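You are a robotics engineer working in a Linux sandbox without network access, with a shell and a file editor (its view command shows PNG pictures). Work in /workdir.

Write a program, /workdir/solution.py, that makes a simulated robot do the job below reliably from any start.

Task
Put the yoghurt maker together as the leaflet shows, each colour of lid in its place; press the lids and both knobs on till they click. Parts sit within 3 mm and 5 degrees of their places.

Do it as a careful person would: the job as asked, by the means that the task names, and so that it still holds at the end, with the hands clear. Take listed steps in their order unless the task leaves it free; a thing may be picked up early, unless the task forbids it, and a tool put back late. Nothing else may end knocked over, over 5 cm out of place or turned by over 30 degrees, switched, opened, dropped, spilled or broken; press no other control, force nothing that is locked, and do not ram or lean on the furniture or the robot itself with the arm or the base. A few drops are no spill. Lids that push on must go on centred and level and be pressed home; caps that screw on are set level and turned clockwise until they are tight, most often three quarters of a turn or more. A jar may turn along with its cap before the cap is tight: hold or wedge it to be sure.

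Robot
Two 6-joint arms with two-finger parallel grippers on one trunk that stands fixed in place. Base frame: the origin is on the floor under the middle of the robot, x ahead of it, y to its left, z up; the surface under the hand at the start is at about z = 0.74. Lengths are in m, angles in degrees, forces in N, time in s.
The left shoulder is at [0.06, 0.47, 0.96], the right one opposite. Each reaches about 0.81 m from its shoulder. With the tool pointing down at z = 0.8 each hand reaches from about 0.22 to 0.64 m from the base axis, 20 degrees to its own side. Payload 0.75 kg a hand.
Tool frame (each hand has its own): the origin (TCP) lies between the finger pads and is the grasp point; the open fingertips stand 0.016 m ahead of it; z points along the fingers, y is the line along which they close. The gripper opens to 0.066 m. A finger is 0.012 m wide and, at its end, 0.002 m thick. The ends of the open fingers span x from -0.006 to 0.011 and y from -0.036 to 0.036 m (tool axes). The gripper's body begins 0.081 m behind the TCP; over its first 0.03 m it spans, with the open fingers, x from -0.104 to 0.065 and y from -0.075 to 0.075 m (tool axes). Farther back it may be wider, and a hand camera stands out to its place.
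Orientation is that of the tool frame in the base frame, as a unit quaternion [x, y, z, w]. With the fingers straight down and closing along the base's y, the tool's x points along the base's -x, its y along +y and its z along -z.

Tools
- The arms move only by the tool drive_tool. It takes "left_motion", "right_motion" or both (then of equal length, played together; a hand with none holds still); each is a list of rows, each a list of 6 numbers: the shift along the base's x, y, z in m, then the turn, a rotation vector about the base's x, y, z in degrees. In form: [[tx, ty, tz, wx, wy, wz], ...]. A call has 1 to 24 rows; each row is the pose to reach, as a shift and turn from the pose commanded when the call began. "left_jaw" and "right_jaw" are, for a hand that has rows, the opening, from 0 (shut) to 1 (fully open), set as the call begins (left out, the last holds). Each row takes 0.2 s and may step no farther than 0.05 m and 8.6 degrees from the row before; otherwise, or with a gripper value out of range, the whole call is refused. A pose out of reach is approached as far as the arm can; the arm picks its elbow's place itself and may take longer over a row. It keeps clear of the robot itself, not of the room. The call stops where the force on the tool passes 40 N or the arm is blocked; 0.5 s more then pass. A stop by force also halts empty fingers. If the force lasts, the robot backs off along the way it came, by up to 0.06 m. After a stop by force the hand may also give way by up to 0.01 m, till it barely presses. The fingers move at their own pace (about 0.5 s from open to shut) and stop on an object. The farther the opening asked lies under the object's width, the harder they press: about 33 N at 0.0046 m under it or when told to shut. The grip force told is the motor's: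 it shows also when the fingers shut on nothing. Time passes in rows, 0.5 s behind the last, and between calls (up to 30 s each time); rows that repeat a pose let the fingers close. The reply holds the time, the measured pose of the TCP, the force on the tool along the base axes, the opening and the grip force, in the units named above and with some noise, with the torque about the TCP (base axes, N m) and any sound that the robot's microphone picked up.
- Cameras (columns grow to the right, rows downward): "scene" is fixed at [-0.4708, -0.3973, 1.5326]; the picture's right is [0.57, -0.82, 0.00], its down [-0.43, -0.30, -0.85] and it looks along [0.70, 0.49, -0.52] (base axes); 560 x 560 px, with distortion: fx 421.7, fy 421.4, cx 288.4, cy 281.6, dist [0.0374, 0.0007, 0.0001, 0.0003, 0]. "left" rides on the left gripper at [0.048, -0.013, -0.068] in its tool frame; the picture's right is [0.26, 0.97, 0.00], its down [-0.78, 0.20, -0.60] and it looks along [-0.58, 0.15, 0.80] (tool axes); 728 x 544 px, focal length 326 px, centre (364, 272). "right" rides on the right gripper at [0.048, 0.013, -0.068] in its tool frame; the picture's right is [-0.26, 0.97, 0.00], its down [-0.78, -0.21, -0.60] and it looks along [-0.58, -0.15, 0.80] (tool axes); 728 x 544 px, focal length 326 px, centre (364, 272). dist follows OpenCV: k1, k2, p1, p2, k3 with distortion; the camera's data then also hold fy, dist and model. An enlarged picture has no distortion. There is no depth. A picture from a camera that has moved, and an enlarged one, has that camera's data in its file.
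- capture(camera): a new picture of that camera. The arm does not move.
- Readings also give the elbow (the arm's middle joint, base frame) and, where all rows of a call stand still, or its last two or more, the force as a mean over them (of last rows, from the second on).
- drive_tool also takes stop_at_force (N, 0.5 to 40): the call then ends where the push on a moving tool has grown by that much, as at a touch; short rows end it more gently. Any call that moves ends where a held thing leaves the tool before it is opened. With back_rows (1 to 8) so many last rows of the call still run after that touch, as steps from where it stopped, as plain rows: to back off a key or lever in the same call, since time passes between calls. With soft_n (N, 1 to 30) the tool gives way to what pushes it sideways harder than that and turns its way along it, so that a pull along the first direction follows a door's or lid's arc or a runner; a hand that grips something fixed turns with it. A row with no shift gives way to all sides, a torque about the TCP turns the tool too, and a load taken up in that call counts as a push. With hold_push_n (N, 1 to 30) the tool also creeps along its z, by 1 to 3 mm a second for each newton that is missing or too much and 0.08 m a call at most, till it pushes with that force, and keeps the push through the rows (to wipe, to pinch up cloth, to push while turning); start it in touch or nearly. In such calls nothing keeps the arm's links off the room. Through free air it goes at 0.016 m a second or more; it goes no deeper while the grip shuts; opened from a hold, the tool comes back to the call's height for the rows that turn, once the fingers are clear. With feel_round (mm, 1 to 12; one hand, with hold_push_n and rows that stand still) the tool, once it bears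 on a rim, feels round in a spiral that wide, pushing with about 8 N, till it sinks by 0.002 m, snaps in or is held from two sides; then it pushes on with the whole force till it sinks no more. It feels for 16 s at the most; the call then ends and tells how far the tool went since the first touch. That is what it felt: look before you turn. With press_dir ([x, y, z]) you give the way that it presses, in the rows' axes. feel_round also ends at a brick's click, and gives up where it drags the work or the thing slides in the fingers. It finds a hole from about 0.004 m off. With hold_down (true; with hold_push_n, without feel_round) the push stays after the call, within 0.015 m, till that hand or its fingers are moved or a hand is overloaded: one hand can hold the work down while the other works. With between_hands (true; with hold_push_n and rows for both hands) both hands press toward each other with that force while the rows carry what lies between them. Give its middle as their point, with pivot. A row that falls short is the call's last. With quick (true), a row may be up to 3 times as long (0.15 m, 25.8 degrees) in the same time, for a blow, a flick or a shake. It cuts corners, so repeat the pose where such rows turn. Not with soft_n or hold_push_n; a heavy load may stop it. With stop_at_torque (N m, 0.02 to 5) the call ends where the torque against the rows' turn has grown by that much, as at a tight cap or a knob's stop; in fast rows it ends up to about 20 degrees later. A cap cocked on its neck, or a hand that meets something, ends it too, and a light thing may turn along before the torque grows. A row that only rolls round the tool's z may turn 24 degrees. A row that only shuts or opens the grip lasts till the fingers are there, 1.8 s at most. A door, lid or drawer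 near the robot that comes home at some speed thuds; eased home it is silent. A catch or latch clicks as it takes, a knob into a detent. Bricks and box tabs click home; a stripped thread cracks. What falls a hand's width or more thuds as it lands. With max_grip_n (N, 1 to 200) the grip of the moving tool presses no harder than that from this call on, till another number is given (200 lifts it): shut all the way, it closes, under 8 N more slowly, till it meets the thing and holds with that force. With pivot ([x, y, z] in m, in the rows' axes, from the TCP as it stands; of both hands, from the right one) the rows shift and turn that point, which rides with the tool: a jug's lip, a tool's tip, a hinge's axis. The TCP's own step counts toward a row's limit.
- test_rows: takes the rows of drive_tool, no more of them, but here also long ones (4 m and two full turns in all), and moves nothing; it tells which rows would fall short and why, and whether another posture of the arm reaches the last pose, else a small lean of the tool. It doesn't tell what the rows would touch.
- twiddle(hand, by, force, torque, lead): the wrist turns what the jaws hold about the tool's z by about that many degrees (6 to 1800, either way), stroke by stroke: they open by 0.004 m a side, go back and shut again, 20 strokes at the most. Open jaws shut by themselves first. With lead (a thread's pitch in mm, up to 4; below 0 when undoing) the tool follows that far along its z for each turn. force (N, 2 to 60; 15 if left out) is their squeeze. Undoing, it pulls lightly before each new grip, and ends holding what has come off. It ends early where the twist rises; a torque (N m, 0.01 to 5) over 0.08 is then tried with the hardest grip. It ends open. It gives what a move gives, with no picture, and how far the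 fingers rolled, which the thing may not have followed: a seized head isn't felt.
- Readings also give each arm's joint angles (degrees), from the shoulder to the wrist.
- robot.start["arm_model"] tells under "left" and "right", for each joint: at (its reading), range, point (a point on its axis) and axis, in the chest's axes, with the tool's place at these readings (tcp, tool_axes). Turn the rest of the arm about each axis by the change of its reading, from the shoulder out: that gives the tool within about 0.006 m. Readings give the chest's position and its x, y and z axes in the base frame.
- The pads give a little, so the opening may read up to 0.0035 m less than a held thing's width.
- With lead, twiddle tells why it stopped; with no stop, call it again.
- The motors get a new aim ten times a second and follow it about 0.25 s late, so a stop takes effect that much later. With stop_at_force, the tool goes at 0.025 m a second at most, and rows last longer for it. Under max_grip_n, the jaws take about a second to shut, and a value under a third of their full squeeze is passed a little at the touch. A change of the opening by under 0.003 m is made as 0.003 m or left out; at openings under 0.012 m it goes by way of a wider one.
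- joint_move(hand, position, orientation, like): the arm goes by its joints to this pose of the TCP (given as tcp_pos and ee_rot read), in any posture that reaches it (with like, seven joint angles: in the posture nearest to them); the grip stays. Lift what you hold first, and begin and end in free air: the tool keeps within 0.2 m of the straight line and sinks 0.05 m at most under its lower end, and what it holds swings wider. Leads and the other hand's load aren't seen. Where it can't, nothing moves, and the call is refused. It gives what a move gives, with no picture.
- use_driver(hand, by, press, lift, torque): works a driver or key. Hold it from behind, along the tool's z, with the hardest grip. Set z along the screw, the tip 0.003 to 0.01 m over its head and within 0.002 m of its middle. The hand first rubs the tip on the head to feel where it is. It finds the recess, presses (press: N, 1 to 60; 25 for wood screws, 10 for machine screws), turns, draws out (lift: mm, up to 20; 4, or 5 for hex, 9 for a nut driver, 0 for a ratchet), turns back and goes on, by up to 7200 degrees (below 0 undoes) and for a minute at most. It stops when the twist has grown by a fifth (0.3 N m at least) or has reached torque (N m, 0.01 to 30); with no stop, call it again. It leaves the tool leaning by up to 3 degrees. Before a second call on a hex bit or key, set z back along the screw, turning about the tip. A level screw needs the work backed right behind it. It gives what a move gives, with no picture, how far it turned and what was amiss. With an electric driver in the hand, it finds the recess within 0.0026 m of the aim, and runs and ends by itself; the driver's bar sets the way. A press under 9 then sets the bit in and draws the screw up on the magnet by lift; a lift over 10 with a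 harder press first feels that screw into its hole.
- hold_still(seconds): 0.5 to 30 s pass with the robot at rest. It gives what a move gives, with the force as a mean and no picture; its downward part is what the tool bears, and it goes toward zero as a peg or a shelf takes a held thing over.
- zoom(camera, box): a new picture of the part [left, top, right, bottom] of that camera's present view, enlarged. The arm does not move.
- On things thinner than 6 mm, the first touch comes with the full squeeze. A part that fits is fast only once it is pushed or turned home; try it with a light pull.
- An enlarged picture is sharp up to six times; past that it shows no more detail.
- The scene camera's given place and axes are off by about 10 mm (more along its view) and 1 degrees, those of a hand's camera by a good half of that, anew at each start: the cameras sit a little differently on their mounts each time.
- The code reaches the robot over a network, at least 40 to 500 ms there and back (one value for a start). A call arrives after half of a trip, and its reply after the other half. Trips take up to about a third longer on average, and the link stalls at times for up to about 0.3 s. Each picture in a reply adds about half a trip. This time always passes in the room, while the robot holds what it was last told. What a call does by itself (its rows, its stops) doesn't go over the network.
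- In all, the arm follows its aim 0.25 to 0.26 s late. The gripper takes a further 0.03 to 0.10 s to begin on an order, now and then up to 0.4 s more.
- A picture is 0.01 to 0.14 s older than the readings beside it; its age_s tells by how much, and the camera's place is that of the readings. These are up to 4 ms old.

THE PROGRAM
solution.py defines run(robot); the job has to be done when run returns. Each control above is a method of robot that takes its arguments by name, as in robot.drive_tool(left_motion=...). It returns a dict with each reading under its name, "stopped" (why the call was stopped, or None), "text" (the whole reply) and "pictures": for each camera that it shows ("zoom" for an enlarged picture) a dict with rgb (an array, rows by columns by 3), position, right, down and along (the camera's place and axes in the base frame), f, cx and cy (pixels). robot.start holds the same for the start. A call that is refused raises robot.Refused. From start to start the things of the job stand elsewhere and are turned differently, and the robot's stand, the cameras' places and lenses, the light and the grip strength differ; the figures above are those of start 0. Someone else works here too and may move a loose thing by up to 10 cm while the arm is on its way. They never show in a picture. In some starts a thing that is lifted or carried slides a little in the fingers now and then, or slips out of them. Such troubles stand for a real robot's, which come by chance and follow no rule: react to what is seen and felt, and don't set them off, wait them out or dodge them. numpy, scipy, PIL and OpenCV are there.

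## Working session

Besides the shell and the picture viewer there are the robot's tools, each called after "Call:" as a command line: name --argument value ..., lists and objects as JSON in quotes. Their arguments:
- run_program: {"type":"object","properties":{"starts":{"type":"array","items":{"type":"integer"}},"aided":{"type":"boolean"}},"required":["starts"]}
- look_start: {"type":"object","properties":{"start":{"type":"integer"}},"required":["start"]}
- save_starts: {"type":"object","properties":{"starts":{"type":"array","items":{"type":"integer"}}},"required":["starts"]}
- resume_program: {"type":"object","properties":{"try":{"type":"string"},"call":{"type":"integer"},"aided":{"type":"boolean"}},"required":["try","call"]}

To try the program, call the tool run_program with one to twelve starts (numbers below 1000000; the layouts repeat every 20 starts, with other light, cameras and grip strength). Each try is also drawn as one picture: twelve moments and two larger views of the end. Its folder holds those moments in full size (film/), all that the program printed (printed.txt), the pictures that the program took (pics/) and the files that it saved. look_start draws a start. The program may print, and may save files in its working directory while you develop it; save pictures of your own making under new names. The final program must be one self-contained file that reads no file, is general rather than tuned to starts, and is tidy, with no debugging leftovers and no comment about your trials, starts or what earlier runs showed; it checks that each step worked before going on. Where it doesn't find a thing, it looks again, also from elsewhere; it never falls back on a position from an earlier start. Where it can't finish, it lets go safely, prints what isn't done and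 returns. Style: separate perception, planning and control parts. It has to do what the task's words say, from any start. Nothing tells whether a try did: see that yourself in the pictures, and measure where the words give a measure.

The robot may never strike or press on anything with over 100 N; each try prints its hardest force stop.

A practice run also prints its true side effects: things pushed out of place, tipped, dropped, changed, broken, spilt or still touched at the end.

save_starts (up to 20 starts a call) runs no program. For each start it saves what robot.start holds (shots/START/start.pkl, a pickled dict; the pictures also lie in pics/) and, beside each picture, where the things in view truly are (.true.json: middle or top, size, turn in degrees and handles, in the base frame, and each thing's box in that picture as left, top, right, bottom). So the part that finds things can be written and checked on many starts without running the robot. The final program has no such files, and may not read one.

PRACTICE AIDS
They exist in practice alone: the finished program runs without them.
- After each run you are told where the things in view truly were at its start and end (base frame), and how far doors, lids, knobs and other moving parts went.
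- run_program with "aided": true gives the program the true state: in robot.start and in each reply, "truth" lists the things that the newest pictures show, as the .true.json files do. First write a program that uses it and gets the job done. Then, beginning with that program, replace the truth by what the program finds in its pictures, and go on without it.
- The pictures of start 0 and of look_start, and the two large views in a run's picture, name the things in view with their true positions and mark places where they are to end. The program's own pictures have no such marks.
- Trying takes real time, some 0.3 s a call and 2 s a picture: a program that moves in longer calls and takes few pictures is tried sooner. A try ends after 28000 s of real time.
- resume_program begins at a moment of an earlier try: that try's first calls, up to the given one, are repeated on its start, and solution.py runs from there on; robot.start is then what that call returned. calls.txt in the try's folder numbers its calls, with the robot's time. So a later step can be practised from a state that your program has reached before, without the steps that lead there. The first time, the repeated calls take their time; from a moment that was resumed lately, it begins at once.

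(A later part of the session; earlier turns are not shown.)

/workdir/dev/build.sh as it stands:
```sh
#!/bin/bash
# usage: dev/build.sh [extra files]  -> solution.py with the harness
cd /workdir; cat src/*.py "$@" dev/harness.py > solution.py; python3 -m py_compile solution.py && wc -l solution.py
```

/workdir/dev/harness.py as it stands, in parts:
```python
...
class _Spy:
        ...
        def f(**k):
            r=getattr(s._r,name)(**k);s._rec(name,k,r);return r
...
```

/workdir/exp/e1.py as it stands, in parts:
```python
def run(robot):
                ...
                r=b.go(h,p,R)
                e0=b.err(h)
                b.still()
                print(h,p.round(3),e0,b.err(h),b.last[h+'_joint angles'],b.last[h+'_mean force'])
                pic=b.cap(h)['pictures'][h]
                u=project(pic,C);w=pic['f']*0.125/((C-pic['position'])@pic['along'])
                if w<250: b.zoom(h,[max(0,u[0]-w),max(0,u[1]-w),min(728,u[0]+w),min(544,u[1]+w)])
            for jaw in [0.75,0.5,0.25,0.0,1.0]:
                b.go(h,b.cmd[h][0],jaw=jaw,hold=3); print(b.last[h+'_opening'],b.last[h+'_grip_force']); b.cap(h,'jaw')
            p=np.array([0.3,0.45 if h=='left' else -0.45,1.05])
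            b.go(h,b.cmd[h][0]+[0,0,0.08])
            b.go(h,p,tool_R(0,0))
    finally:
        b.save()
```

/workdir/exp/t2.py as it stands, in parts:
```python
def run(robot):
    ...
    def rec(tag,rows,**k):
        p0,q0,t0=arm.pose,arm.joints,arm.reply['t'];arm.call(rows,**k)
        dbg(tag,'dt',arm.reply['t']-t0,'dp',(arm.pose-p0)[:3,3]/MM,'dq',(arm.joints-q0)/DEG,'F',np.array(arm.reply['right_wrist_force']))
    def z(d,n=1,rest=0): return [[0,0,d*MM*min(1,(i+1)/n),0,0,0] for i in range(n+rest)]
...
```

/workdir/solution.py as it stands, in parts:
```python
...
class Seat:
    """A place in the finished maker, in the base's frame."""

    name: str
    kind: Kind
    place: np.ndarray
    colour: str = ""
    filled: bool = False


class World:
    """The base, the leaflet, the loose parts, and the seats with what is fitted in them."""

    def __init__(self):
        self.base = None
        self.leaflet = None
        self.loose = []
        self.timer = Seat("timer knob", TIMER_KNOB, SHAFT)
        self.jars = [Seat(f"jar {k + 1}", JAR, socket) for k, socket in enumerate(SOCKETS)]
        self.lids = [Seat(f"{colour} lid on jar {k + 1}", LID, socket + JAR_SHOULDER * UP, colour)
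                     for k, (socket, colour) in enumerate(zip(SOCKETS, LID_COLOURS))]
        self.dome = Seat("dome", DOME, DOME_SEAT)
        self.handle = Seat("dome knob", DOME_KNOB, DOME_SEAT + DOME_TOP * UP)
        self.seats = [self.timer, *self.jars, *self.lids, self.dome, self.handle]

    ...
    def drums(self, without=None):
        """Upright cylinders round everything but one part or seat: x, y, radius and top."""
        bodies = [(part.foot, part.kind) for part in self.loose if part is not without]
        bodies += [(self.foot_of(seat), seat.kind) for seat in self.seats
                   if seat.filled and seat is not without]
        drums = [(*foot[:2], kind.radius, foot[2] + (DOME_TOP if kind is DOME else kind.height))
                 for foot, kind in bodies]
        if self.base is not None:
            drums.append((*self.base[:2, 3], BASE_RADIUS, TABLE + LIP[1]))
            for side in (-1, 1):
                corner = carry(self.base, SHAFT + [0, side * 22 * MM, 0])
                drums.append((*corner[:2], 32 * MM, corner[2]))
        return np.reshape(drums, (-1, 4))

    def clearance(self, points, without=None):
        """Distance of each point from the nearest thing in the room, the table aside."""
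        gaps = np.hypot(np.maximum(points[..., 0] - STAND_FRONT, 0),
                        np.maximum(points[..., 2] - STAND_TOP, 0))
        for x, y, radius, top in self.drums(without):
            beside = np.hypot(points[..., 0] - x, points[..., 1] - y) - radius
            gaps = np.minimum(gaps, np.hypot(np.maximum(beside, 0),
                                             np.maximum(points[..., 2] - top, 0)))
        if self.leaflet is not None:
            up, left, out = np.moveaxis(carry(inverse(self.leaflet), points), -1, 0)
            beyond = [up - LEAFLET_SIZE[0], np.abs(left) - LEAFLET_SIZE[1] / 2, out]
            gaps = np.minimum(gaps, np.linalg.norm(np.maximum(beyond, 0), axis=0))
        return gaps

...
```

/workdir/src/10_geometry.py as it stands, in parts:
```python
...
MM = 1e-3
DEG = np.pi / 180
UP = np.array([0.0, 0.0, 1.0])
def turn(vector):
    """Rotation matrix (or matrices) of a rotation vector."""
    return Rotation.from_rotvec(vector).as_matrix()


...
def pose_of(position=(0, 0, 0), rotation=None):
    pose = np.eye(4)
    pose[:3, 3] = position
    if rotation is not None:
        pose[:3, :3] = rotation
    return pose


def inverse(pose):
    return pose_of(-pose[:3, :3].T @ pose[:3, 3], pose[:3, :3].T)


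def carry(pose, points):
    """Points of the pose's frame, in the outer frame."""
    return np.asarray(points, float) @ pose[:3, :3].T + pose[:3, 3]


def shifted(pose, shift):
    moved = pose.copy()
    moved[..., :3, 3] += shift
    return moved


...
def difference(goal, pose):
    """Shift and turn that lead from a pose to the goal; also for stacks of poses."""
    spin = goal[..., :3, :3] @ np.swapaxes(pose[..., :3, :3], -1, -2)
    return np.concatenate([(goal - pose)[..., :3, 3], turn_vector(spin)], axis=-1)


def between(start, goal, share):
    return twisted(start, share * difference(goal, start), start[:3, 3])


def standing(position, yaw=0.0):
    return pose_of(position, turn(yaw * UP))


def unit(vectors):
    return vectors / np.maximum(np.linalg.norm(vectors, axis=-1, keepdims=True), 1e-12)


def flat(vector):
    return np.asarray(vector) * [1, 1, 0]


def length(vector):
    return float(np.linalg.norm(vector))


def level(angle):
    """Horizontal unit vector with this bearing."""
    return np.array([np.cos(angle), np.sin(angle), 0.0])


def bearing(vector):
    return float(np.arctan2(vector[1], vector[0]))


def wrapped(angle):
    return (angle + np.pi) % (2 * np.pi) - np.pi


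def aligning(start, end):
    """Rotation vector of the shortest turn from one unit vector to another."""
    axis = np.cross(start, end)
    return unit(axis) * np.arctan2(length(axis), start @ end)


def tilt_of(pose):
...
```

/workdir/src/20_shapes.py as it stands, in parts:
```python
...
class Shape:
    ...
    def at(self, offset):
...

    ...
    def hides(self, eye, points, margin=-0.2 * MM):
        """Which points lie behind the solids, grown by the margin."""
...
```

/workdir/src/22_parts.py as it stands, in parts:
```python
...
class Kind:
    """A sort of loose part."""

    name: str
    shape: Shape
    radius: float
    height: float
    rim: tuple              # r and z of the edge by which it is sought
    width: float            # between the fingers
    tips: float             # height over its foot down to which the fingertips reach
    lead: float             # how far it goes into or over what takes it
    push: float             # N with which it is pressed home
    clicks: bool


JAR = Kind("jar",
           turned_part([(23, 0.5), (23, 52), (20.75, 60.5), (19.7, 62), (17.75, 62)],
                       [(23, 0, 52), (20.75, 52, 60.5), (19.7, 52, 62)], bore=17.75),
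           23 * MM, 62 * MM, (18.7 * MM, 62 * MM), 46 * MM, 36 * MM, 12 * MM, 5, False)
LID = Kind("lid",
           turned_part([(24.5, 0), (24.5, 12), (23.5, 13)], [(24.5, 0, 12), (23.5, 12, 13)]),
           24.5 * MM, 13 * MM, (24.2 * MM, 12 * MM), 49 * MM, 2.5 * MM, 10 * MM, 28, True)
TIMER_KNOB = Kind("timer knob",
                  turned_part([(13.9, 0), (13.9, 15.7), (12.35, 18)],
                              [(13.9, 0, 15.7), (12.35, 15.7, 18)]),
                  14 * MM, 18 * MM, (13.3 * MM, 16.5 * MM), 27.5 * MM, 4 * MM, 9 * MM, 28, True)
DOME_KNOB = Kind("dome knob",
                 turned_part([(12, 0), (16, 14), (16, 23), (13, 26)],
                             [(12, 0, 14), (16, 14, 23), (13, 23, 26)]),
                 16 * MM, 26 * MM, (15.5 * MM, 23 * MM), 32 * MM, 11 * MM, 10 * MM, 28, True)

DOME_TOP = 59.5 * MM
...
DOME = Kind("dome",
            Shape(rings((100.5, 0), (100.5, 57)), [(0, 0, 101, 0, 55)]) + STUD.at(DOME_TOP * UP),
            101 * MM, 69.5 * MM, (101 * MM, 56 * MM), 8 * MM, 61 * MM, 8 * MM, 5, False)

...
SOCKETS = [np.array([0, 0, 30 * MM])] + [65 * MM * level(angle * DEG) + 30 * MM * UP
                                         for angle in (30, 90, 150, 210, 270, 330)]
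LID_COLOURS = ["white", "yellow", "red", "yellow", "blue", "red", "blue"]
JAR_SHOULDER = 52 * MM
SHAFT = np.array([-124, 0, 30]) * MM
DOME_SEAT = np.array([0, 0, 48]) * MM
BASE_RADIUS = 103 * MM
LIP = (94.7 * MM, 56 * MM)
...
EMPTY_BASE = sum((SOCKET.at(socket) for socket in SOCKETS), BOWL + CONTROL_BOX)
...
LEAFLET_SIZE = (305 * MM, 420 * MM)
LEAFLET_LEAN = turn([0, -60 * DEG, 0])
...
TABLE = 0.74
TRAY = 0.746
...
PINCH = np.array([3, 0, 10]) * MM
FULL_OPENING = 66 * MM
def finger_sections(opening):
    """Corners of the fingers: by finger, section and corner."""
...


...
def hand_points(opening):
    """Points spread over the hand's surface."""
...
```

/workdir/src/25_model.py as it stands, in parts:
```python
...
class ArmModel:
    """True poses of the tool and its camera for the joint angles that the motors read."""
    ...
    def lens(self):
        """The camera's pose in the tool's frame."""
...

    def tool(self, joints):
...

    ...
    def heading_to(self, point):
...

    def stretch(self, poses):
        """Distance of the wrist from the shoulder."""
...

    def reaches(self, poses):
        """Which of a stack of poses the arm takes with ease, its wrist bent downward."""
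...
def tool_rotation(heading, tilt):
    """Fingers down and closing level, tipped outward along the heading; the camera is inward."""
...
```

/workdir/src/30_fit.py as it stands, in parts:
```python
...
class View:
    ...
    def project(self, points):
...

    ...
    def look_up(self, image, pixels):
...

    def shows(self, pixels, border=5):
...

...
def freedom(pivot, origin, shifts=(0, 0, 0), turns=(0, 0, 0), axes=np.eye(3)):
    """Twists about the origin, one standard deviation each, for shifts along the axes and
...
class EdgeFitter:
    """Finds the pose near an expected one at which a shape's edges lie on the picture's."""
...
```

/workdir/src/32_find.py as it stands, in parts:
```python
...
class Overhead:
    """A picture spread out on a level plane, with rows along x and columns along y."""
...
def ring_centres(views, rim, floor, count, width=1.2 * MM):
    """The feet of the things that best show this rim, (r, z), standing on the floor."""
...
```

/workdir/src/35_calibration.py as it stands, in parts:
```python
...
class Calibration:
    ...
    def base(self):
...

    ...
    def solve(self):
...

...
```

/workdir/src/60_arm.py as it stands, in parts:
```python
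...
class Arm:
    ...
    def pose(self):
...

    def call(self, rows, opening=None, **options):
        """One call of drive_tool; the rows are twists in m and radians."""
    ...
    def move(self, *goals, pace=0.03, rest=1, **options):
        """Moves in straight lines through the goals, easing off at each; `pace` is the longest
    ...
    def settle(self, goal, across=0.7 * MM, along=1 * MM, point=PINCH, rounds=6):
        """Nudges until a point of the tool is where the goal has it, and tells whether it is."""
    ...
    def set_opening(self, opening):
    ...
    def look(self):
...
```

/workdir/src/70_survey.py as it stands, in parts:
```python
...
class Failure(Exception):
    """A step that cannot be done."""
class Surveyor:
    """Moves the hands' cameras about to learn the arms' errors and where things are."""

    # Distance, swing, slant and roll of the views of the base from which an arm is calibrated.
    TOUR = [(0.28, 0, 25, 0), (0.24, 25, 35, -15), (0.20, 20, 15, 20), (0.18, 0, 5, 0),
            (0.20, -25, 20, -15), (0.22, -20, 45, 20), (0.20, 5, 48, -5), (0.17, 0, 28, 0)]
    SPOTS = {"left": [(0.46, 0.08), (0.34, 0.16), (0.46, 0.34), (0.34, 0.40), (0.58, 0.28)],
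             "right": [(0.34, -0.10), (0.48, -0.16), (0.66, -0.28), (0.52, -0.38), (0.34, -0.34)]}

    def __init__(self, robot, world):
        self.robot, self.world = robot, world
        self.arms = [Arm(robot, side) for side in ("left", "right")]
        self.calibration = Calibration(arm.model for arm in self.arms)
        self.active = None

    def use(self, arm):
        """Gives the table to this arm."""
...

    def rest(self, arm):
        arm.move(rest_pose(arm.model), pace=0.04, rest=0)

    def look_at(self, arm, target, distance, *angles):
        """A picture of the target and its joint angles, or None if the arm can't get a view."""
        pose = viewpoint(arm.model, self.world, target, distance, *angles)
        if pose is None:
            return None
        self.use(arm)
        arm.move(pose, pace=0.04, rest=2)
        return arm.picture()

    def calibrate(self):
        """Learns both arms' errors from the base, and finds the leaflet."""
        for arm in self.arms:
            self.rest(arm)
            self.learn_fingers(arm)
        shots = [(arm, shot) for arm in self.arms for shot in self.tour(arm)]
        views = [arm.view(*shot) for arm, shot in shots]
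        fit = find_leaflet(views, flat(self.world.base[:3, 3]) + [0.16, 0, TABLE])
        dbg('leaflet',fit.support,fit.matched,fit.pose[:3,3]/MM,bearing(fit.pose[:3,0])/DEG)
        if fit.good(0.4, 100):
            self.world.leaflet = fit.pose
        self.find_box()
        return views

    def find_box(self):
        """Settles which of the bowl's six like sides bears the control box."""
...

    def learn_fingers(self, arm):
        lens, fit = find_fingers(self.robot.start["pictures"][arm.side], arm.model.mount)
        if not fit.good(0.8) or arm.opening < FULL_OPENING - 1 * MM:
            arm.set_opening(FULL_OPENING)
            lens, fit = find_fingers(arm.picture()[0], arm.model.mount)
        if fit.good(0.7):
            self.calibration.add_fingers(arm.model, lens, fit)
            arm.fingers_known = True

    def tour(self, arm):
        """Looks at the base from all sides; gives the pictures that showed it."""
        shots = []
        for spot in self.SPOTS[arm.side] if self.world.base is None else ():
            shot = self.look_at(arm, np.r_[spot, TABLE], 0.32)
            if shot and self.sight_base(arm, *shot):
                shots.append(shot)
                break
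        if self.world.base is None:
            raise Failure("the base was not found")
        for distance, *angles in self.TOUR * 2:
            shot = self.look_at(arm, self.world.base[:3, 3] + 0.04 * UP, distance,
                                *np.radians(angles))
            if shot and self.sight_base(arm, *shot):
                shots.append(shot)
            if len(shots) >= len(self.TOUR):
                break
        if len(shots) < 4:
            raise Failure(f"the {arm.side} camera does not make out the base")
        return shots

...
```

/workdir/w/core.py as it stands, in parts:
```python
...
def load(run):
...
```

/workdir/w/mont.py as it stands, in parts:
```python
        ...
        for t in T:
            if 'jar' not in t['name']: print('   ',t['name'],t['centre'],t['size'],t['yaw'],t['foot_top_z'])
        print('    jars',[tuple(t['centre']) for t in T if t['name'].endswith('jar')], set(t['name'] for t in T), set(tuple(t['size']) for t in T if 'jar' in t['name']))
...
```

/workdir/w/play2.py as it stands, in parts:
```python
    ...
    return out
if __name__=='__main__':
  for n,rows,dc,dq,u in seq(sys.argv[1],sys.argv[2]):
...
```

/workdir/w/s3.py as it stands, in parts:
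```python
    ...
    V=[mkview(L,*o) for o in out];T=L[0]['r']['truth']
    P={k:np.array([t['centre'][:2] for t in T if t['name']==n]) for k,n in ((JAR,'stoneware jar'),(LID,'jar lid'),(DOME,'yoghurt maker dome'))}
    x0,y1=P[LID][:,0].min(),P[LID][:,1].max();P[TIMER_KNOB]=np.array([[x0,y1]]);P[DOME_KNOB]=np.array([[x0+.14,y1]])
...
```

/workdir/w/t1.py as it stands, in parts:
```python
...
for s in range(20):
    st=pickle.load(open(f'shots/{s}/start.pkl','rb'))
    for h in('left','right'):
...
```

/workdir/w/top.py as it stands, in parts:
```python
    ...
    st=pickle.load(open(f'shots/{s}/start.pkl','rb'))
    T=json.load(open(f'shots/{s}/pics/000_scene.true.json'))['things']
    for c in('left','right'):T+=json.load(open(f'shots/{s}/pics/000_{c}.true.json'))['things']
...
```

```bash
cd /workdir
python3 - <<'EOF'
p='/workdir/src/22_parts.py';s=open(p).read()
s=s.replace('''    clicks: bool


JAR''','''    clicks: bool
    colours: tuple


JAR''')
s=s.replace('''36 * MM, 12 * MM, 5, False)''','''36 * MM, 12 * MM, 5, False,
           ("terracotta",))''')
s=s.replace('''2.5 * MM, 10 * MM, 28, True)''','''2.5 * MM, 10 * MM, 28, True,
           ("white", "yellow", "red", "blue"))''')
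s=s.replace('''4 * MM, 9 * MM, 28, True)''','''4 * MM, 9 * MM, 28, True,
                  ("black",))''')
s=s.replace('''11 * MM, 10 * MM, 28, True)''','''11 * MM, 10 * MM, 28, True,
                 ("green",))''')
s=s.replace('''61 * MM, 8 * MM, 5, False)''','''61 * MM, 8 * MM, 5, False,
            ("clear",))

# Colours as a and b over L + 16 in Lab, which a brighter light leaves the same.
TINTS = {"terracotta": (0.31, 0.39), "red": (0.71, 0.48), "yellow": (0.08, 0.72),
         "blue": (0.11, -0.6), "green": (-0.3, 0.0), "white": (0.03, 0.11), "black": (0.03, 0.11)}''')
open(p,'w').write(s)
EOF
cat > src/33_find_parts.py <<'EOF'
# ---------------------------------------------------------------------------
# Perception: the loose parts and the bare table.
# ---------------------------------------------------------------------------


@dataclass(eq=False)
class Part:
    kind: Kind
    pose: np.ndarray
    colour: str

    @property
    def foot(self):
        return self.pose[:3, 3]


def tint_of(lab):
    return lab[..., 1:] / (lab[..., :1] + 16)


def colour_of(view, kind, pose, screens=()):
    """Which of its kind's colours the part at this pose shows; None if it shows none of them."""
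    if kind is DOME:
        return kind.colours[0]
    around = np.array([level(angle) for angle in np.arange(0, 360, 15) * DEG])
    bands = ([(1, 0.5), (1, 0.7), (0.83, 1)] if kind is JAR else [(0.3, 1), (0.6, 1)])
    local = np.vstack([r * kind.radius * around + z * kind.height * UP for r, z in bands])
    points = carry(pose, local)
    seen = view.shows(view.project(points))
    for shape, place in [(kind.shape, pose), *screens]:
        back = inverse(place)
        seen &= ~shape.hides(carry(back, view.eye), carry(back, points), -0.5 * MM)
    if seen.sum() < 6:
        return None
    tint = np.median(tint_of(view.look_up(view.lab, view.project(points[seen]))), axis=0)
    gaps = {name: length(tint - known) for name, known in TINTS.items()}
    best = min(kind.colours, key=gaps.get)
    return best if gaps[best] <= min(gaps.values()) else None


def fit_standing(view, kind, foot, doubt, screens=(), tries=1):
    """Fit of a part that stands upright within about `doubt` of this foot."""
    twists = freedom(foot, foot, [doubt, doubt, 3.5 * MM])
    return EdgeFitter(view, kind.shape, standing(foot), twists, screens, spacing=4).fit(tries, 120)


def part_at(views, kind, foot):
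    """How well the pictures bear out a part near this foot, and the part."""
    sightings = []
    for view in views:
        if view.shows(view.project(foot + kind.height * UP)):
            fit = fit_standing(view, kind, foot, 2.5 * MM)
            if fit.good(0.45, 20):
                sightings.append((fit, colour_of(view, kind, fit.pose)))
    colours = [colour for _, colour in sightings]
    colour = max(colours, key=colours.count, default=None)
    if colour is None:
        return 0, None
    fits = [fit for fit, seen in sightings if seen == colour]
    weights = [np.linalg.inv(4 * fit.spread[:3, :3] + MM ** 2 * np.eye(3)) for fit in fits]
    foot = np.linalg.solve(sum(weights), sum(w @ f.pose[:3, 3] for w, f in zip(weights, fits)))
    worth = max(fit.support * fit.matched / (fit.matched + 5) for fit in fits)
    return worth, Part(kind, standing(foot), colour)


def find_parts(views, wanted, is_free):
    """The parts standing in the pictures; `wanted` lists the kind and colour of each that is
    sought, and `is_free` tells whether a point of the table may hold one."""
    candidates = []
    for kind in dict.fromkeys(kind for kind, _ in wanted):
        count = sum(sought is kind for sought, _ in wanted) + 4
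        feet = [foot for foot in ring_centres(views, kind.rim, TRAY - 2 * MM, 30) if is_free(foot)]
        candidates += [part_at(views, kind, foot) for foot in feet[:count]]
    wanted, parts = list(wanted), []
    for worth, part in sorted(candidates, key=lambda candidate: -candidate[0]):
        if worth > 0.45 and (part.kind, part.colour) in wanted and all(
                length(flat(part.foot - other.foot)) > 0.8 * (part.kind.radius + other.kind.radius)
                for other in parts):
            dbg('part',part.kind.name,part.colour,part.foot/MM,worth)
            wanted.remove((part.kind, part.colour))
            parts.append(part)
    return parts


def bare_spots(views, base, feet, radius=0.033):
    """Points of the table between the things at `feet` that show nothing but the table."""
    planes = [Overhead(view, TABLE) for view in views]
    grid = Overhead.GRID
    beside = np.abs(np.linalg.norm(grid - base[:2, 3], axis=2) - BASE_RADIUS - 0.03) < 0.015
    table = np.median(np.vstack([tint_of(plane.lab)[beside & plane.seen] for plane in planes]), 0)
    bare = np.any([plane.seen & (np.linalg.norm(tint_of(plane.lab) - table, axis=2) < 0.12)
                   for plane in planes], axis=0)
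    room = cv2.distanceTransform(bare.astype(np.uint8), cv2.DIST_L2, 5) * Overhead.CELL
    outline = cv2.convexHull(np.array(feet, np.float32)[:, :2])
    return [np.r_[point, TABLE] for point in grid[::10, ::10][room[::10, ::10] > radius]
            if cv2.pointPolygonTest(outline, point.tolist(), True) > -0.03]


EOF
cat > src/40_world.py <<'EOF'
# ---------------------------------------------------------------------------
# Planning: what is known of the table, and how a hand keeps clear of it.
# ---------------------------------------------------------------------------

STAND_FRONT, STAND_TOP = 0.19, 0.84     # the robot's own stand, which overlooks the table


@dataclass(eq=False)
class Seat:
    """A place in the finished maker, in the base's frame."""

    name: str
    kind: Kind
    place: np.ndarray
    colour: str
    filled: bool = False


class World:
    """The base, the leaflet, the loose parts, and the seats with what is fitted in them."""

    def __init__(self):
        self.base = None
        self.leaflet = None
        self.loose = []
        self.spots = []
        self.timer = Seat("timer knob", TIMER_KNOB, SHAFT, "black")
        self.jars = [Seat(f"jar {k + 1}", JAR, socket, "terracotta")
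                     for k, socket in enumerate(SOCKETS)]
        self.lids = [Seat(f"{colour} lid on jar {k + 1}", LID, socket + JAR_SHOULDER * UP, colour)
                     for k, (socket, colour) in enumerate(zip(SOCKETS, LID_COLOURS))]
        self.dome = Seat("dome", DOME, DOME_SEAT, "clear")
        self.handle = Seat("dome knob", DOME_KNOB, DOME_SEAT + DOME_TOP * UP, "green")
        self.steps = [[self.timer], self.jars, self.lids, [self.dome], [self.handle]]
        self.seats = [seat for step in self.steps for seat in step]

    def foot_of(self, seat):
        return carry(self.base, seat.place)

    def wanted(self):
        """Kind and colour of each part that is not fitted yet."""
        return [(seat.kind, seat.colour) for seat in self.seats if not seat.filled]

    def maker(self, without=None):
        """Shape of the base with what is fitted to it."""
        fitted = [seat for seat in self.seats if seat.filled and seat is not without]
        return sum((seat.kind.shape.at(seat.place) for seat in fitted), EMPTY_BASE)

    def screens(self, without=None):
        """Shapes and poses of the things that may hide a part."""
        return ([(part.kind.shape, part.pose) for part in self.loose if part is not without]
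                + [(self.maker(without), self.base)])

    def drums(self, without=None):
        """Upright cylinders round everything but one part or seat: x, y, radius and top."""
        bodies = [(part.foot, part.kind) for part in self.loose if part is not without]
        bodies += [(self.foot_of(seat), seat.kind) for seat in self.seats
                   if seat.filled and seat is not without]
        drums = [(*foot[:2], kind.radius, foot[2] + (DOME_TOP if kind is DOME else kind.height))
                 for foot, kind in bodies]
        if self.base is not None:
            drums.append((*self.base[:2, 3], BASE_RADIUS, TABLE + DOME_SEAT[2]))
            drums.append((*self.base[:2, 3], LIP[0] + 1 * MM, TABLE + LIP[1]))
            for side in (-1, 1):
                corner = carry(self.base, SHAFT + [0, side * 22 * MM, 0])
                drums.append((*corner[:2], 32 * MM, corner[2]))
        return np.reshape(drums, (-1, 4))

    def clearance(self, points, without=None):
        """Distance of each point from the nearest thing in the room, the table aside."""
        gaps = np.hypot(np.maximum(points[..., 0] - STAND_FRONT, 0),
                        np.maximum(points[..., 2] - STAND_TOP, 0))
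        for x, y, radius, top in self.drums(without):
            beside = np.hypot(points[..., 0] - x, points[..., 1] - y) - radius
            gaps = np.minimum(gaps, np.hypot(np.maximum(beside, 0),
                                             np.maximum(points[..., 2] - top, 0)))
        if self.leaflet is not None:
            up, left, out = np.moveaxis(carry(inverse(self.leaflet), points), -1, 0)
            beyond = [up - LEAFLET_SIZE[0], np.abs(left) - LEAFLET_SIZE[1] / 2, out]
            gaps = np.minimum(gaps, np.linalg.norm(np.maximum(beyond, 0), axis=0))
        return gaps

    def hand_gaps(self, poses, opening, without=None):
        """The clearance of each point of a hand at each of a stack of poses."""
        local = hand_points(opening)
        points = local @ np.swapaxes(poses[..., :3, :3], -1, -2) + poses[..., None, :3, 3]
        over_table = np.where(local[:, 2] < -20 * MM, np.maximum(points[..., 2] - TRAY, 0), np.inf)
        return np.minimum(self.clearance(points, without), over_table)

    def is_free(self, point):
        """Whether a point of the table lies outside the maker and in front of the leaflet."""
        if length(flat(point - self.base[:3, 3])) < BASE_RADIUS + 0.01:
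            return False
        up, left, out = carry(inverse(self.leaflet), point)
        return out > 0 or abs(left) > LEAFLET_SIZE[1] / 2

    def travel_height(self):
        """The height at which things pass over all that stands on the table."""
        return max(self.drums()[:, 3].max(initial=0), TRAY + JAR.height) + 0.02


EOF
cat > src/45_plan.py <<'EOF'
# ---------------------------------------------------------------------------
# Planning: where to look from, and how to come at a part or a seat.
# ---------------------------------------------------------------------------

SIGHT = unit(np.array([-0.3, 0, 0.95]))     # the camera's freest line of sight, in tool axes
TILTS = np.arange(0, 49, 4) * DEG
SWINGS = np.arange(-84, 85, 12) * DEG
RELAY_COST = 1.0


def viewpoint(model, world, target, distance, swing=0.0, slant=20 * DEG, roll=0.0):
    """A pose from which the camera sees the target, as near as can be to the one described: the
    line of sight slants from the vertical, and swings from the arm's own heading."""
    changes = np.array([(farther, lower) for farther in np.arange(0, 0.2, 0.02)
                        for lower in np.arange(-20, 45, 5) * DEG])
    changes = changes[np.argsort(np.hypot(changes[:, 0] / 0.1, changes[:, 1] / (20 * DEG)))]
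    poses = []
    for farther, lower in changes:
        rotation = (tool_rotation(model.heading_to(target) + swing, slant + lower - 18 * DEG)
                    @ turn(roll * SIGHT))
        reach = model.lens()[:3, 3] + (distance + farther) * SIGHT
        poses.append(pose_of(target - rotation @ reach, rotation))
    poses = np.array(poses)
    good = ((poses[:, 2, 3] > world.travel_height() + 0.045) & model.reaches(poses)
            & (world.hand_gaps(poses, FULL_OPENING).min(-1) > 0.04))
    return poses[good][0] if good.any() else None


def overlook(model, world, above, target, height=0.19):
    """A pose turned like `above`, and no lower, from which the camera sees the target."""
    eye = (above @ model.lens())[:3, 3]
    sight = above[:3, :3] @ SIGHT
    rise = max(target[2] + height * -sight[2] ** 1 - eye[2], 0)
    shift = target + sight * (eye[2] + rise - target[2]) / sight[2] - eye
    inward = -level(model.heading_to(above[:3, 3]))
    poses = np.array([shifted(above, share * shift + back * inward)
                      for share in (1, 0.7, 0.4, 0) for back in (0, 0.02, 0.04, 0.06)])
    good = model.reaches(poses) & (world.hand_gaps(poses, FULL_OPENING).min(-1) > 0.015)
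    return poses[good][0] if good.any() else above


def rest_pose(model):
    """Beside the work, high and out of the other arm's way."""
    shoulder = model.chain.shoulder
    return pose_of([shoulder[0] + 0.26, 0.87 * shoulder[1], TABLE + 0.24],
                   tool_rotation(-np.sign(shoulder[1]) * 15 * DEG, 0))


def route(model, world, start, goal):
    """The corners of a way over the table to the goal that keeps clear of the leaflet."""
    def drawn_in(pose, by):
        return shifted(pose, -by * level(model.heading_to(pose[:3, 3])))

    def room(corners):
        poses = np.array([between(a, b, share) for a, b in zip([start] + corners, corners)
                          for share in np.linspace(0, 1, 12)])
        return world.hand_gaps(poses, FULL_OPENING).min(-1)

    ways = [[goal]]
    for by in (0.04, 0.08, 0.12, 0.16):
        ways += [[drawn_in(start, by), goal], [drawn_in(goal, by), goal],
                 [drawn_in(start, by), drawn_in(goal, by), goal]]
    enough = min(0.03, 0.8 * room([goal])[[0, -1]].min())
    return next((way for way in ways if room(way).min() >= enough), None) or max(
        ways, key=lambda way: room(way).min())


def grasp_pose(kind, foot, heading, tilt):
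    """The tool's pose when it holds an upright part that has its foot here."""
    rotation = tool_rotation(heading, tilt)
    tips = (finger_sections(0)[0, 0] * [1, 0, 1] - PINCH) @ rotation.T
    return pose_of(foot + (kind.tips - tips[:, 2].min()) * UP - rotation @ PINCH, rotation)


def wide_for(kind):
    """The opening with which the fingers pass a part."""
    return max(kind.width + 12 * MM, 24 * MM)


def backed(poses, rise):
    """The poses drawn back along their fingers until they are higher by this much."""
    return shifted(poses, poses[..., :3, 2] * rise / poses[..., 2:3, 2])


def sighting_rise(kind):
    """How far over its grasp the hand takes a last look at a part."""
    return kind.height - kind.tips + 0.028


class Stances:
    """The best way, for each tilt, in which an arm can hold a part at one place."""

    def __init__(self, model, world, kind, foot, taken=None):
        """`taken` is the part itself, if the hand comes empty to fetch it."""
        heading = model.heading_to(foot)
        poses = np.array([[grasp_pose(kind, foot, heading + swing, tilt) for swing in SWINGS]
                          for tilt in TILTS])
        lift = world.travel_height() - foot[2]
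        costs = np.where(model.stretch(poses) < model.REACH[1], (SWINGS / (70 * DEG)) ** 2, np.inf)
        costs[costs < np.inf] += np.where(
            model.reaches(shifted(poses[costs < np.inf], lift * UP)), 0, np.inf)
        rises = np.array([0, 0.5, 1]) * sighting_rise(kind) if taken else [0]
        gaps = np.min([world.hand_gaps(backed(poses[costs < np.inf], rise), wide_for(kind), taken)
                       for rise in rises], axis=0)
        tight = (np.maximum(1 - gaps / (14 * MM), 0) ** 2).sum(-1)
        costs[costs < np.inf] += np.where(gaps.min(-1, initial=1) > 1.2 * MM, 0.15 * tight, np.inf)
        self.costs = costs.min(1)
        self.poses = poses[np.arange(len(TILTS)), costs.argmin(1)]


@dataclass
class Leg:
    """One carry of a part by one arm: to its seat, or to a spot where it changes hands."""

    cost: float
    model: ArmModel
    part: Part
    take: np.ndarray
    leave: np.ndarray
    spot: np.ndarray = None


def best_leg(model, part, taking, leaving, spot=None):
    tilting = (TILTS / (25 * DEG)) ** 2 * (1 if spot is None else 0.4)
    costs = taking.costs + leaving.costs + tilting
    best = np.argmin(costs)
    return Leg(costs[best], model, part, taking.poses[best], leaving.poses[best], spot)


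def relay_spots(models, world, kind, count=5):
    """Free spots, apart from each other, that lie well for both arms."""
    drums = world.drums()

    def worth(spot):
        room = (np.linalg.norm(drums[:, :2] - spot[:2], axis=1) - drums[:, 2]).min() - kind.radius
        far = max(length(flat(spot - model.chain.shoulder)) for model in models)
        return min(room, 0.035) - max(far, 0.55) if room > 0.015 else -np.inf

    chosen = []
    for spot in sorted(world.spots, key=worth, reverse=True):
        if len(chosen) < count and worth(spot) > -np.inf and all(
                length(spot - other) > 0.028 for other in chosen):
            chosen.append(spot)
    return chosen


def plan_leg(models, world, seat):
    """The next carry toward filling the seat, or None if no part can be brought there."""
    kind = seat.kind
    parts = [part for part in world.loose if (part.kind, part.colour) == (kind, seat.colour)]
    fitting = {model: Stances(model, world, kind, world.foot_of(seat)) for model in models}
    taking = {(model, part): Stances(model, world, kind, part.foot, part)
              for model in models for part in parts}
    legs = [best_leg(model, part, stances, fitting[model])
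            for (model, part), stances in taking.items()]
    if kind is not DOME and min((leg.cost for leg in legs), default=0) > RELAY_COST:
        for spot in relay_spots(models, world, kind):
            relayed = Part(kind, standing(spot), seat.colour)
            there = {model: Stances(model, world, kind, spot, relayed) for model in models}
            onward = min(best_leg(model, relayed, there[model], fitting[model]).cost
                         for model in models)
            for (model, part), stances in taking.items():
                legs.append(best_leg(model, part, stances, there[model], spot))
                legs[-1].cost += onward + RELAY_COST
    return min((leg for leg in legs if leg.cost < np.inf), key=lambda leg: leg.cost, default=None)


def next_seat(models, world, seats):
    """Of these seats the one farthest from the arms, since the hand leans over the nearer ones."""
    return max(seats, key=lambda seat: min(length(flat(world.foot_of(seat) - model.chain.shoulder))
                                           for model in models))


EOF
sed -i 's/height \* -sight\[2\] \*\* 1 - eye/height * -sight[2] - eye/' src/45_plan.py
cat > w/p1.py <<'EOF'
from core import *
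import json,time
def dbg(*a):pass
import core;core.dbg=dbg
def true_world(s):
    T=json.load(open(f'shots/{s}/pics/000_scene.true.json'))['things'];st=pickle.load(open(f'shots/{s}/start.pkl','rb'))
    w=World();mk=[t for t in T if t['name']=='yoghurt maker'][0];a=(mk['yaw']+90)*DEG
    w.base=standing(np.r_[mk['centre'][:2],.74]+.022*level(a),a);w.leaflet=pose_of(w.base[:3,3]+[0.13,0,0],LEAFLET_LEAN)
    P=np.array([t['centre'] for t in T if t['name']=='jar lid']);x0,y1=P[:,0].min(),P[:,1].max()
    for t in T:
        if t['name']=='stoneware jar':w.loose.append(Part(JAR,standing(np.r_[t['centre'][:2],t['foot_top_z'][0]]),'terracotta'))
        if 'dome' in t['name']:w.loose.append(Part(DOME,standing(np.r_[t['centre'][:2],.74]),'clear'))
    for (i,j),k,c in [((0,0),TIMER_KNOB,'black'),((2,0),DOME_KNOB,'green'),((0,1),LID,'red'),((0,2),LID,'yellow'),((0,3),LID,'blue'),((1,0),LID,'red'),((1,1),LID,'yellow'),((1,2),LID,'white'),((1,3),LID,'blue')]:
        w.loose.append(Part(k,standing([x0+.07*i,y1-.07*j,TRAY]),c))
    w.spots=[np.array([x,y,TABLE]) for x in np.arange(x0-.03,x0+.2,.015) for y in np.arange(y1+.05+.033,.3,.015)]
    return st,w
if __name__=='__main__':
  for s in map(int,sys.argv[1:]):
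    st,w=true_world(s);M=[ArmModel(st,h) for h in('left','right')];out=[];t0=time.time()
    for step in w.steps:
        while not all(x.filled for x in step):
            seat=next_seat(M,w,[x for x in step if not x.filled]);o=''
            for k in range(4):
                leg=plan_leg(M,w,seat)
                if leg is None:o+='NONE';seat.filled=True;break
                sw=wrapped(bearing(-leg.leave[:3,0])-leg.model.heading_to(leg.leave[:3,3]))/DEG
                gap=w.hand_gaps(leg.leave,wide_for(seat.kind),leg.part).min()/MM
                o+=f"{'LR'[M.index(leg.model)]}{(np.pi-tilt_of(leg.take))/DEG:.0f}"+(f"/{sw:.0f}/{gap:.0f}" if leg.spot is None else '>')
                w.spots.append(leg.part.foot.copy())
                if leg.spot is None:w.loose.remove(leg.part);seat.filled=True;break
                leg.part.pose=standing(leg.spot)
            else:seat.filled=True
            out.append(o)
        out.append('|')
    print(s,' '.join(out),round(time.time()-t0))
EOF
python3 w/p1.py 0 1 4 5 7 9 10 14 17 18
```

```text
0 L16/36/4 | R180>L20/0/10 R20/0/10 R180>L12/0/10 R180>L8/12/2 R16/0/3 R180>L180/-12/10 R36>L8/12/2 | R180>L20/0/5 R20/-12/7 R180>L8/0/6 R180>L4/12/7 R16/-12/5 R180>L180/0/6 R180>L4/12/6 | L8/0/14 | R4>L4/0/11 | 13
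1 R4/-36/4 | R180>L12/0/10 R12/0/10 R180>L12/0/10 R180>L12/12/2 R12/-24/6 R180>L12/0/10 R24/0/3 | R28/-12/6 R12/-12/8 R180>L12/0/5 R24/0/4 R8/-12/5 R180>L12/0/5 R24/-12/5 | L180/0/14 | R24/0/11 | 12
4 R8/-36/4 | R32/0/10 R180>L24/0/10 R28/-12/8 R16/0/10 R12/-24/7 R8>L12/0/10 R28/0/3 | R32/-12/5 R180>L24/0/6 R28/-12/6 R16/0/5 R12/-12/5 R180>L12/0/6 R24/-12/5 | L20/0/14 | R28/0/11 | 11
5 R4/-24/4 | R36/0/10 R180>L24/0/10 R28/0/8 R20/12/10 R12/-12/8 R16>L8/0/10 R24/12/3 | R36/-12/8 R180>L20/-12/7 R28/-12/5 R20/0/7 R12/-12/8 R20>L4/0/5 R20/0/5 | L24/0/14 | R28/0/11 | 10
7 L4/36/4 | R180>L4/0/10 R24/0/10 R180>L4/-12/10 R180>L8/12/3 R24/-12/4 R180>L4/-12/10 R8>L8/12/3 | R180>L4/0/6 L16/12/7 R180>L4/0/7 R180>L4/12/8 R24/-12/4 L24/0/6 R180>L4/0/4 | L180/0/14 | R8>L8/0/11 | 15
9 L24/24/4 | R180>L28/0/10 R180>L24/12/9 R180>L20/0/9 R4>L12/0/2 R180>L8/24/9 R12>L4/-12/10 R44>L8/12/2 | R180>L28/0/5 R180>L24/0/5 R180>L20/0/7 R180>L12/0/5 R180>L8/12/7 R180>L180/0/8 R180>L4/0/5 | L16/0/14 | R8>L12/0/11 | 19
10 R8/-36/4 | R40/0/10 R28/0/10 R24/-12/6 R180>L20/0/10 R20/0/3 R12/0/10 R12/-12/2 | R40/12/6 R28/-12/6 R24/-12/6 R20>L20/0/7 R20/-12/5 R8/0/5 R8/-12/5 | L36/0/14 | R24/0/11 | 10
14 L12/24/4 | R4>L20/0/10 R180>L16/24/10 R180>L12/-12/10 R4>L8/12/2 R12>L4/24/7 R20>L4/-12/10 R32>L8/12/3 | R180>L20/0/6 L24/0/5 R180>L12/0/7 R4>L4/0/5 R4>L180/12/6 R4>L180/0/8 R4>L180/0/4 | L8/0/14 | R16>L4/0/11 | 14
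17 L4/36/4 | R4>L180/0/10 R180>L4/24/9 R180>L4/-12/10 R4>L8/12/2 R8>L4/24/8 R16>L4/-12/10 L32/12/10 | R180>L180/0/7 L4/12/8 L20/0/7 R180>L180/0/5 R180>L180/12/6 L12/0/8 R180>L4/0/5 | L180/0/14 | R16>L180/0/11 | 12
18 R8/-36/4 | R28/0/10 R180>L24/0/10 R24/0/3 R12/0/10 R12/-24/5 R180>L4/-12/10 R24/0/4 | R28/-12/6 R180>L20/0/6 R24/-12/6 R12/0/5 R8/-12/4 R180>L4/0/6 R24/-12/5 | L20/0/14 | R24/0/11 | 13
```

```bash
cd /workdir && python3 - <<'EOF'
p='/workdir/src/70_survey.py';s=open(p).read()
s=s.replace('''    SPOTS = {"left": [(0.46, 0.08), (0.34, 0.16), (0.46, 0.34), (0.34, 0.40), (0.58, 0.28)],
             "right": [(0.34, -0.10), (0.48, -0.16), (0.66, -0.28), (0.52, -0.38), (0.34, -0.34)]}
''','''    # The points of the table at which each camera is aimed to see all that its arm can reach.
    AIMS = {"left": [(0.46, 0.08), (0.34, 0.16), (0.42, 0.34), (0.56, 0.30)],
            "right": [(0.33, -0.08), (0.48, -0.12), (0.62, -0.18), (0.66, -0.33), (0.48, -0.29),
                      (0.33, -0.26)]}
''')
s=s.replace("for spot in self.SPOTS[arm.side] if self.world.base is None else ():\n            shot = self.look_at(arm, np.r_[spot, TABLE], 0.32)","for aim in self.AIMS[arm.side] if self.world.base is None else ():\n            shot = self.look_at(arm, np.r_[aim, TABLE], 0.32)")
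s=s.replace('''    def rest(self, arm):
        arm.move(rest_pose(arm.model), pace=0.04, rest=0)
''','''    def travel(self, arm, goal, *onward, **options):
        """Takes a hand over the table to the goal, and straight on from there."""
        corners = route(arm.model, self.world, arm.pose, goal)
        return arm.move(*corners, *onward, pace=0.042, **options)

    def rest(self, arm):
        self.travel(arm, rest_pose(arm.model), rest=0)
''')
s=s.replace("        arm.move(pose, pace=0.04, rest=2)\n","        self.travel(arm, pose, rest=2)\n")
s=s.replace("        self.find_box()\n        return views\n","        self.find_box()\n")
s=s.replace('''    def learn_fingers(''','''    def survey(self):
        """Finds the loose parts and the bare spots of the table; looks again from other angles
        while a part is missing."""
        world, views = self.world, []
        for swing, slant, distance in ((0, 20, 0.28), (25, 10, 0.24), (-25, 30, 0.3)):
            for arm in sorted(self.arms, key=lambda arm: arm is not self.active):
                shots = [self.look_at(arm, np.r_[aim, TRAY], distance, swing * DEG, slant * DEG)
                         for aim in self.AIMS[arm.side]]
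                views += [arm.view(*shot) for shot in shots if shot]
            world.loose = find_parts(views, world.wanted(), world.is_free)
            if len(world.loose) == len(world.wanted()):
                break
        if not world.spots:
            feet = [part.foot for part in world.loose] + [world.foot_of(world.timer)]
            world.spots = bare_spots(views, world.base, feet)
            dbg('spots',len(world.spots))

    def learn_fingers(''')
open(p,'w').write(s)
EOF
cat > src/80_job.py <<'EOF'
# ---------------------------------------------------------------------------
# Control: fetching and fitting the parts.
# ---------------------------------------------------------------------------


class Trouble(Exception):
    """Things are not as they were last seen."""


class Assembler:
    """Brings the parts to their seats, one at a time and in the leaflet's order."""

    ATTEMPTS = 8

    def __init__(self, robot):
        self.world = World()
        self.surveyor = Surveyor(robot, self.world)
        self.arms = {arm.model: arm for arm in self.surveyor.arms}

    def assemble(self):
        self.surveyor.calibrate()
        self.surveyor.survey()
        self.work()

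    def work(self):
        for step in self.world.steps:
            while empty := [seat for seat in step if not seat.filled]:
                self.fill(next_seat(self.arms, self.world, empty))
        for arm in self.arms.values():
            self.surveyor.rest(arm)

    def fill(self, seat):
        for _ in range(self.ATTEMPTS):
            leg = plan_leg(self.arms, self.world, seat)
            if leg is None:
                break
            arm = self.arms[leg.model]
            dbg('=====',seat.name,arm.side,'tilt',float(np.arccos(-leg.take[2,2])/DEG),'from',leg.part.foot/MM,'spot',leg.spot)
            held = self.take(arm, leg)
            if leg.spot is None:
                return self.fit(arm, leg, held, seat)
            self.put_down(arm, leg, held)
        raise Failure(f"no way was found to fit the {seat.name}")

    def take(self, arm, leg):
        """Grasps and lifts the leg's part; gives its pose in the tool's frame."""
        world, part, kind = self.world, leg.part, leg.part.kind
        rise = sighting_rise(kind)
        high = max(world.travel_height() - part.foot[2] - kind.tips, rise)
        self.surveyor.use(arm)
        self.surveyor.travel(arm, backed(leg.take, high), backed(leg.take, rise), rest=2,
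                             opening=FULL_OPENING)
        view = arm.look()
        fit = fit_standing(view, kind, part.foot, 3 * MM, world.screens(part), tries=2)
        dbg('sighted',fit.support,fit.matched,(fit.pose[:3,3]-part.foot)/MM,fit.pose[2,3]/MM,colour_of(view,kind,fit.pose))
        if not fit.good(0.45, 40) or colour_of(view, kind, fit.pose) != part.colour:
            raise Trouble(f"the {kind.name} has gone from its place")
        goal = shifted(leg.take, fit.pose[:3, 3] - part.foot)
        part.pose = fit.pose
        ok = arm.move(goal, pace=0.012, opening=wide_for(kind), stop_at_force=16, rest=0)
        dbg('down',ok,(carry(goal,PINCH)-carry(arm.pose,PINCH))/MM)
        ok = arm.settle(goal, 1.5 * MM, 1.2 * MM)
        dbg('settled',ok,(carry(goal,PINCH)-carry(arm.pose,PINCH))/MM)
        arm.set_opening(0)
        held = inverse(arm.pose) @ part.pose
        dbg('gripped',arm.opening/MM,arm.reply[arm.side+'_grip_force'],held[:3,3]/MM)
        held[1, 3] = 0
        if abs(arm.opening - kind.width) > 4 * MM:
            raise Trouble(f"the fingers missed the {kind.name}")
        world.loose.remove(part)
        world.spots.append(part.foot.copy())
        arm.move(shifted(arm.pose, (world.travel_height() - part.foot[2]) * UP), rest=0)
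        return held

    def measure_held(self, arm, view, kind, held):
        expected = view.tool @ held
        twists = freedom(carry(view.tool, PINCH), expected[:3, 3], [2.5 * MM, 0.7 * MM, 2.5 * MM],
                         [1 * DEG, 4 * DEG, 0], view.tool[:3, :3])
        fit = EdgeFitter(view, kind.shape, expected, twists).fit(2)
        dbg('held',fit.support,fit.matched,difference(inverse(view.tool)@fit.pose,held)/np.repeat([MM,DEG],3),arm.opening/MM)
        return inverse(view.tool) @ fit.pose if fit.good(0.45, 30) else held

    def track_base(self, view, screens=()):
        world = self.world
        foot = world.base[:3, 3]
        twists = np.hstack([freedom(foot, foot, [2 * MM, 2 * MM, 0.7 * MM], [0, 0, 1.5 * DEG]),
                            freedom(view.eye, foot, turns=[0.1 * DEG] * 3)])
        fit = EdgeFitter(view, world.maker(), world.base, twists, screens).fit(2)
        dbg('base',fit.support,fit.matched,difference(fit.pose,world.base)/np.repeat([MM,DEG],3))
        if not fit.good(0.4, 60):
            raise Trouble("the base is not in its place")
        world.base = standing(np.r_[fit.pose[:2, 3], TABLE], bearing(fit.pose[:3, 0]))

    @staticmethod
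    def holding(held, like, foot):
        """The tool's pose, turned much like the given one, with the held part upright here."""
        rotation = turn(aligning((like @ held)[:3, 2], UP)) @ like[:3, :3]
        return pose_of(foot - rotation @ held[:3, 3], rotation)

    def put_down(self, arm, leg, held):
        world, kind = self.world, leg.part.kind
        over = np.r_[leg.spot[:2], world.travel_height()]
        self.surveyor.travel(arm, self.holding(held, leg.leave, over), rest=2)
        held = self.measure_held(arm, arm.look(), kind, held)
        arm.move(self.holding(held, leg.leave, leg.spot + 12 * MM * UP), rest=0)
        ok = arm.move(self.holding(held, leg.leave, leg.spot - 4 * MM * UP), pace=0.006,
                      stop_at_force=8)
        foot = (arm.pose @ held)[:3, 3]
        dbg('put',ok,(foot-leg.spot)/MM,np.array(arm.reply[arm.side+'_wrist_force']))
        leg.part.pose = standing(np.r_[foot[:2], leg.spot[2]])
        world.loose.append(leg.part)
        self.release(arm, kind)

    def release(self, arm, kind):
        arm.set_opening(wide_for(kind))
        rise = self.world.travel_height() - carry(arm.pose, PINCH)[2] + 8 * MM
        arm.move(shifted(arm.pose, rise * UP), rest=0)

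    def fit(self, arm, leg, held, seat):
        world, kind = self.world, seat.kind
        over = np.r_[world.foot_of(seat)[:2], world.travel_height()]
        aim = carry(world.base, seat.place * [0.4, 0.4, 1])
        lookout = overlook(arm.model, world, self.holding(held, leg.leave, over), aim)
        self.surveyor.travel(arm, lookout, rest=2)
        view = arm.look()
        held = self.measure_held(arm, view, kind, held)
        self.track_base(view, [(kind.shape, view.tool @ held)])
        home = world.foot_of(seat)

        def at(height):
            return self.holding(held, leg.leave, home + height * UP)

        def off():
            return (arm.pose @ held)[:3, 3] - home

        arm.move(at(world.travel_height() - home[2]), at(kind.lead + 12 * MM), rest=0)
        arm.move(at(kind.lead + 4 * MM), pace=0.01, rest=0)
        dbg('low',off()/MM)
        ok = arm.settle(at(kind.lead + 4 * MM), 0.8 * MM, 2 * MM, held[:3, 3], rounds=8)
        dbg('settled',ok,off()/MM,tilt_of(arm.pose@held)/DEG)
        ok = arm.move(at(-3 * MM), pace=0.005, stop_at_force=9, rest=0)
        dbg('lowered',ok,off()/MM,tilt_of(arm.pose@held)/DEG,np.array(arm.reply[arm.side+'_wrist_force']))
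        if off()[2] > kind.lead - 2.5 * MM:
            arm.call(np.zeros((3, 6)), hold_push_n=kind.push, press_dir=[0, 0, -1], feel_round=4)
            dbg('felt',off()/MM,tilt_of(arm.pose@held)/DEG,np.array(arm.reply[arm.side+'_wrist_force']))
        elif kind.clicks or off()[2] > 1.5 * MM:
            arm.call(np.zeros((10, 6)), hold_push_n=kind.push, press_dir=[0, 0, -1])
            dbg('pressed',off()/MM,tilt_of(arm.pose@held)/DEG,np.array(arm.reply[arm.side+'_wrist_force']))
        seat.filled = True
        self.release(arm, kind)
        self.surveyor.travel(arm, shifted(lookout, max(arm.pose[2, 3] - lookout[2, 3], 0) * UP),
                             rest=2, opening=FULL_OPENING)
        view = arm.look()
        self.track_base(view)
        home = world.foot_of(seat)
        twists = freedom(home, home, [1.5 * MM, 1.5 * MM, 3 * MM], [2 * DEG, 2 * DEG, 0])
        fit = EdgeFitter(view, kind.shape, standing(home), twists, world.screens(seat), 4).fit(2)
        dbg('seated',fit.support,fit.matched,(fit.pose[:3,3]-home)/MM,tilt_of(fit.pose)/DEG)


def run(robot):
    Assembler(robot).assemble()
EOF
python3 - <<'EOF'
p='/workdir/dev/harness.py';s=open(p).read()
s+='''
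# checkpoints: the Assembler's state is pickled before each fill, for resume_program
_ofill=Assembler.fill
def _fill(self,seat):
    class P(_pickle.Pickler):
        def persistent_id(s,o):
            if isinstance(o,_Spy):return 'robot'
            if isinstance(o,Kind):return o.name
            if isinstance(o,dict) and 'text' in o:return 'reply'
    import copyreg,io
    f=io.BytesIO();_dump(self,f);open(f"state_{_STATE['n']}.pkl",'wb').write(f.getvalue())
    return _ofill(self,seat)
def _dump(obj,f):
    class P(_pickle.Pickler):
        def persistent_id(s,o):
            if isinstance(o,_Spy):return 'robot'
            if isinstance(o,Kind):return 'K'+o.name
            if isinstance(o,type) and globals().get(o.__name__) is o and o.__module__==__name__:return 'C'+o.__name__
            if isinstance(o,dict) and 'text' in o:return 'reply'
    P(f,2).dump(obj)
def _load(path,robot):
    class U(_pickle.Unpickler):
        def persistent_load(s,i):
            if i=='robot':return robot
            if i=='reply':return robot.start
            if i[0]=='C':return globals()[i[1:]]
            return [k for k in globals().values() if isinstance(k,Kind) and k.name==i[1:]][0]
    import io
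    return U(io.BytesIO(path)).load()
Assembler.fill=_fill
'''
s=s.replace('''    class P(_pickle.Pickler):
        def persistent_id(s,o):
            if isinstance(o,_Spy):return 'robot'
            if isinstance(o,Kind):return o.name
            if isinstance(o,dict) and 'text' in o:return 'reply'
    import copyreg,io
''','''    import io
''')
open(p,'w').write(s)
EOF
dev/build.sh; head -5 runs/011_start8/calls.txt; tail -3 runs/011_start8/calls.txt
```

```text
1682 solution.py
1 3.2 s drive_tool
2 6.2 s drive_tool
3 9.9 s drive_tool
4 10.0 s capture
5 12.2 s drive_tool
54 94.6 s capture
55 96.9 s drive_tool
56 97.0 s capture
```

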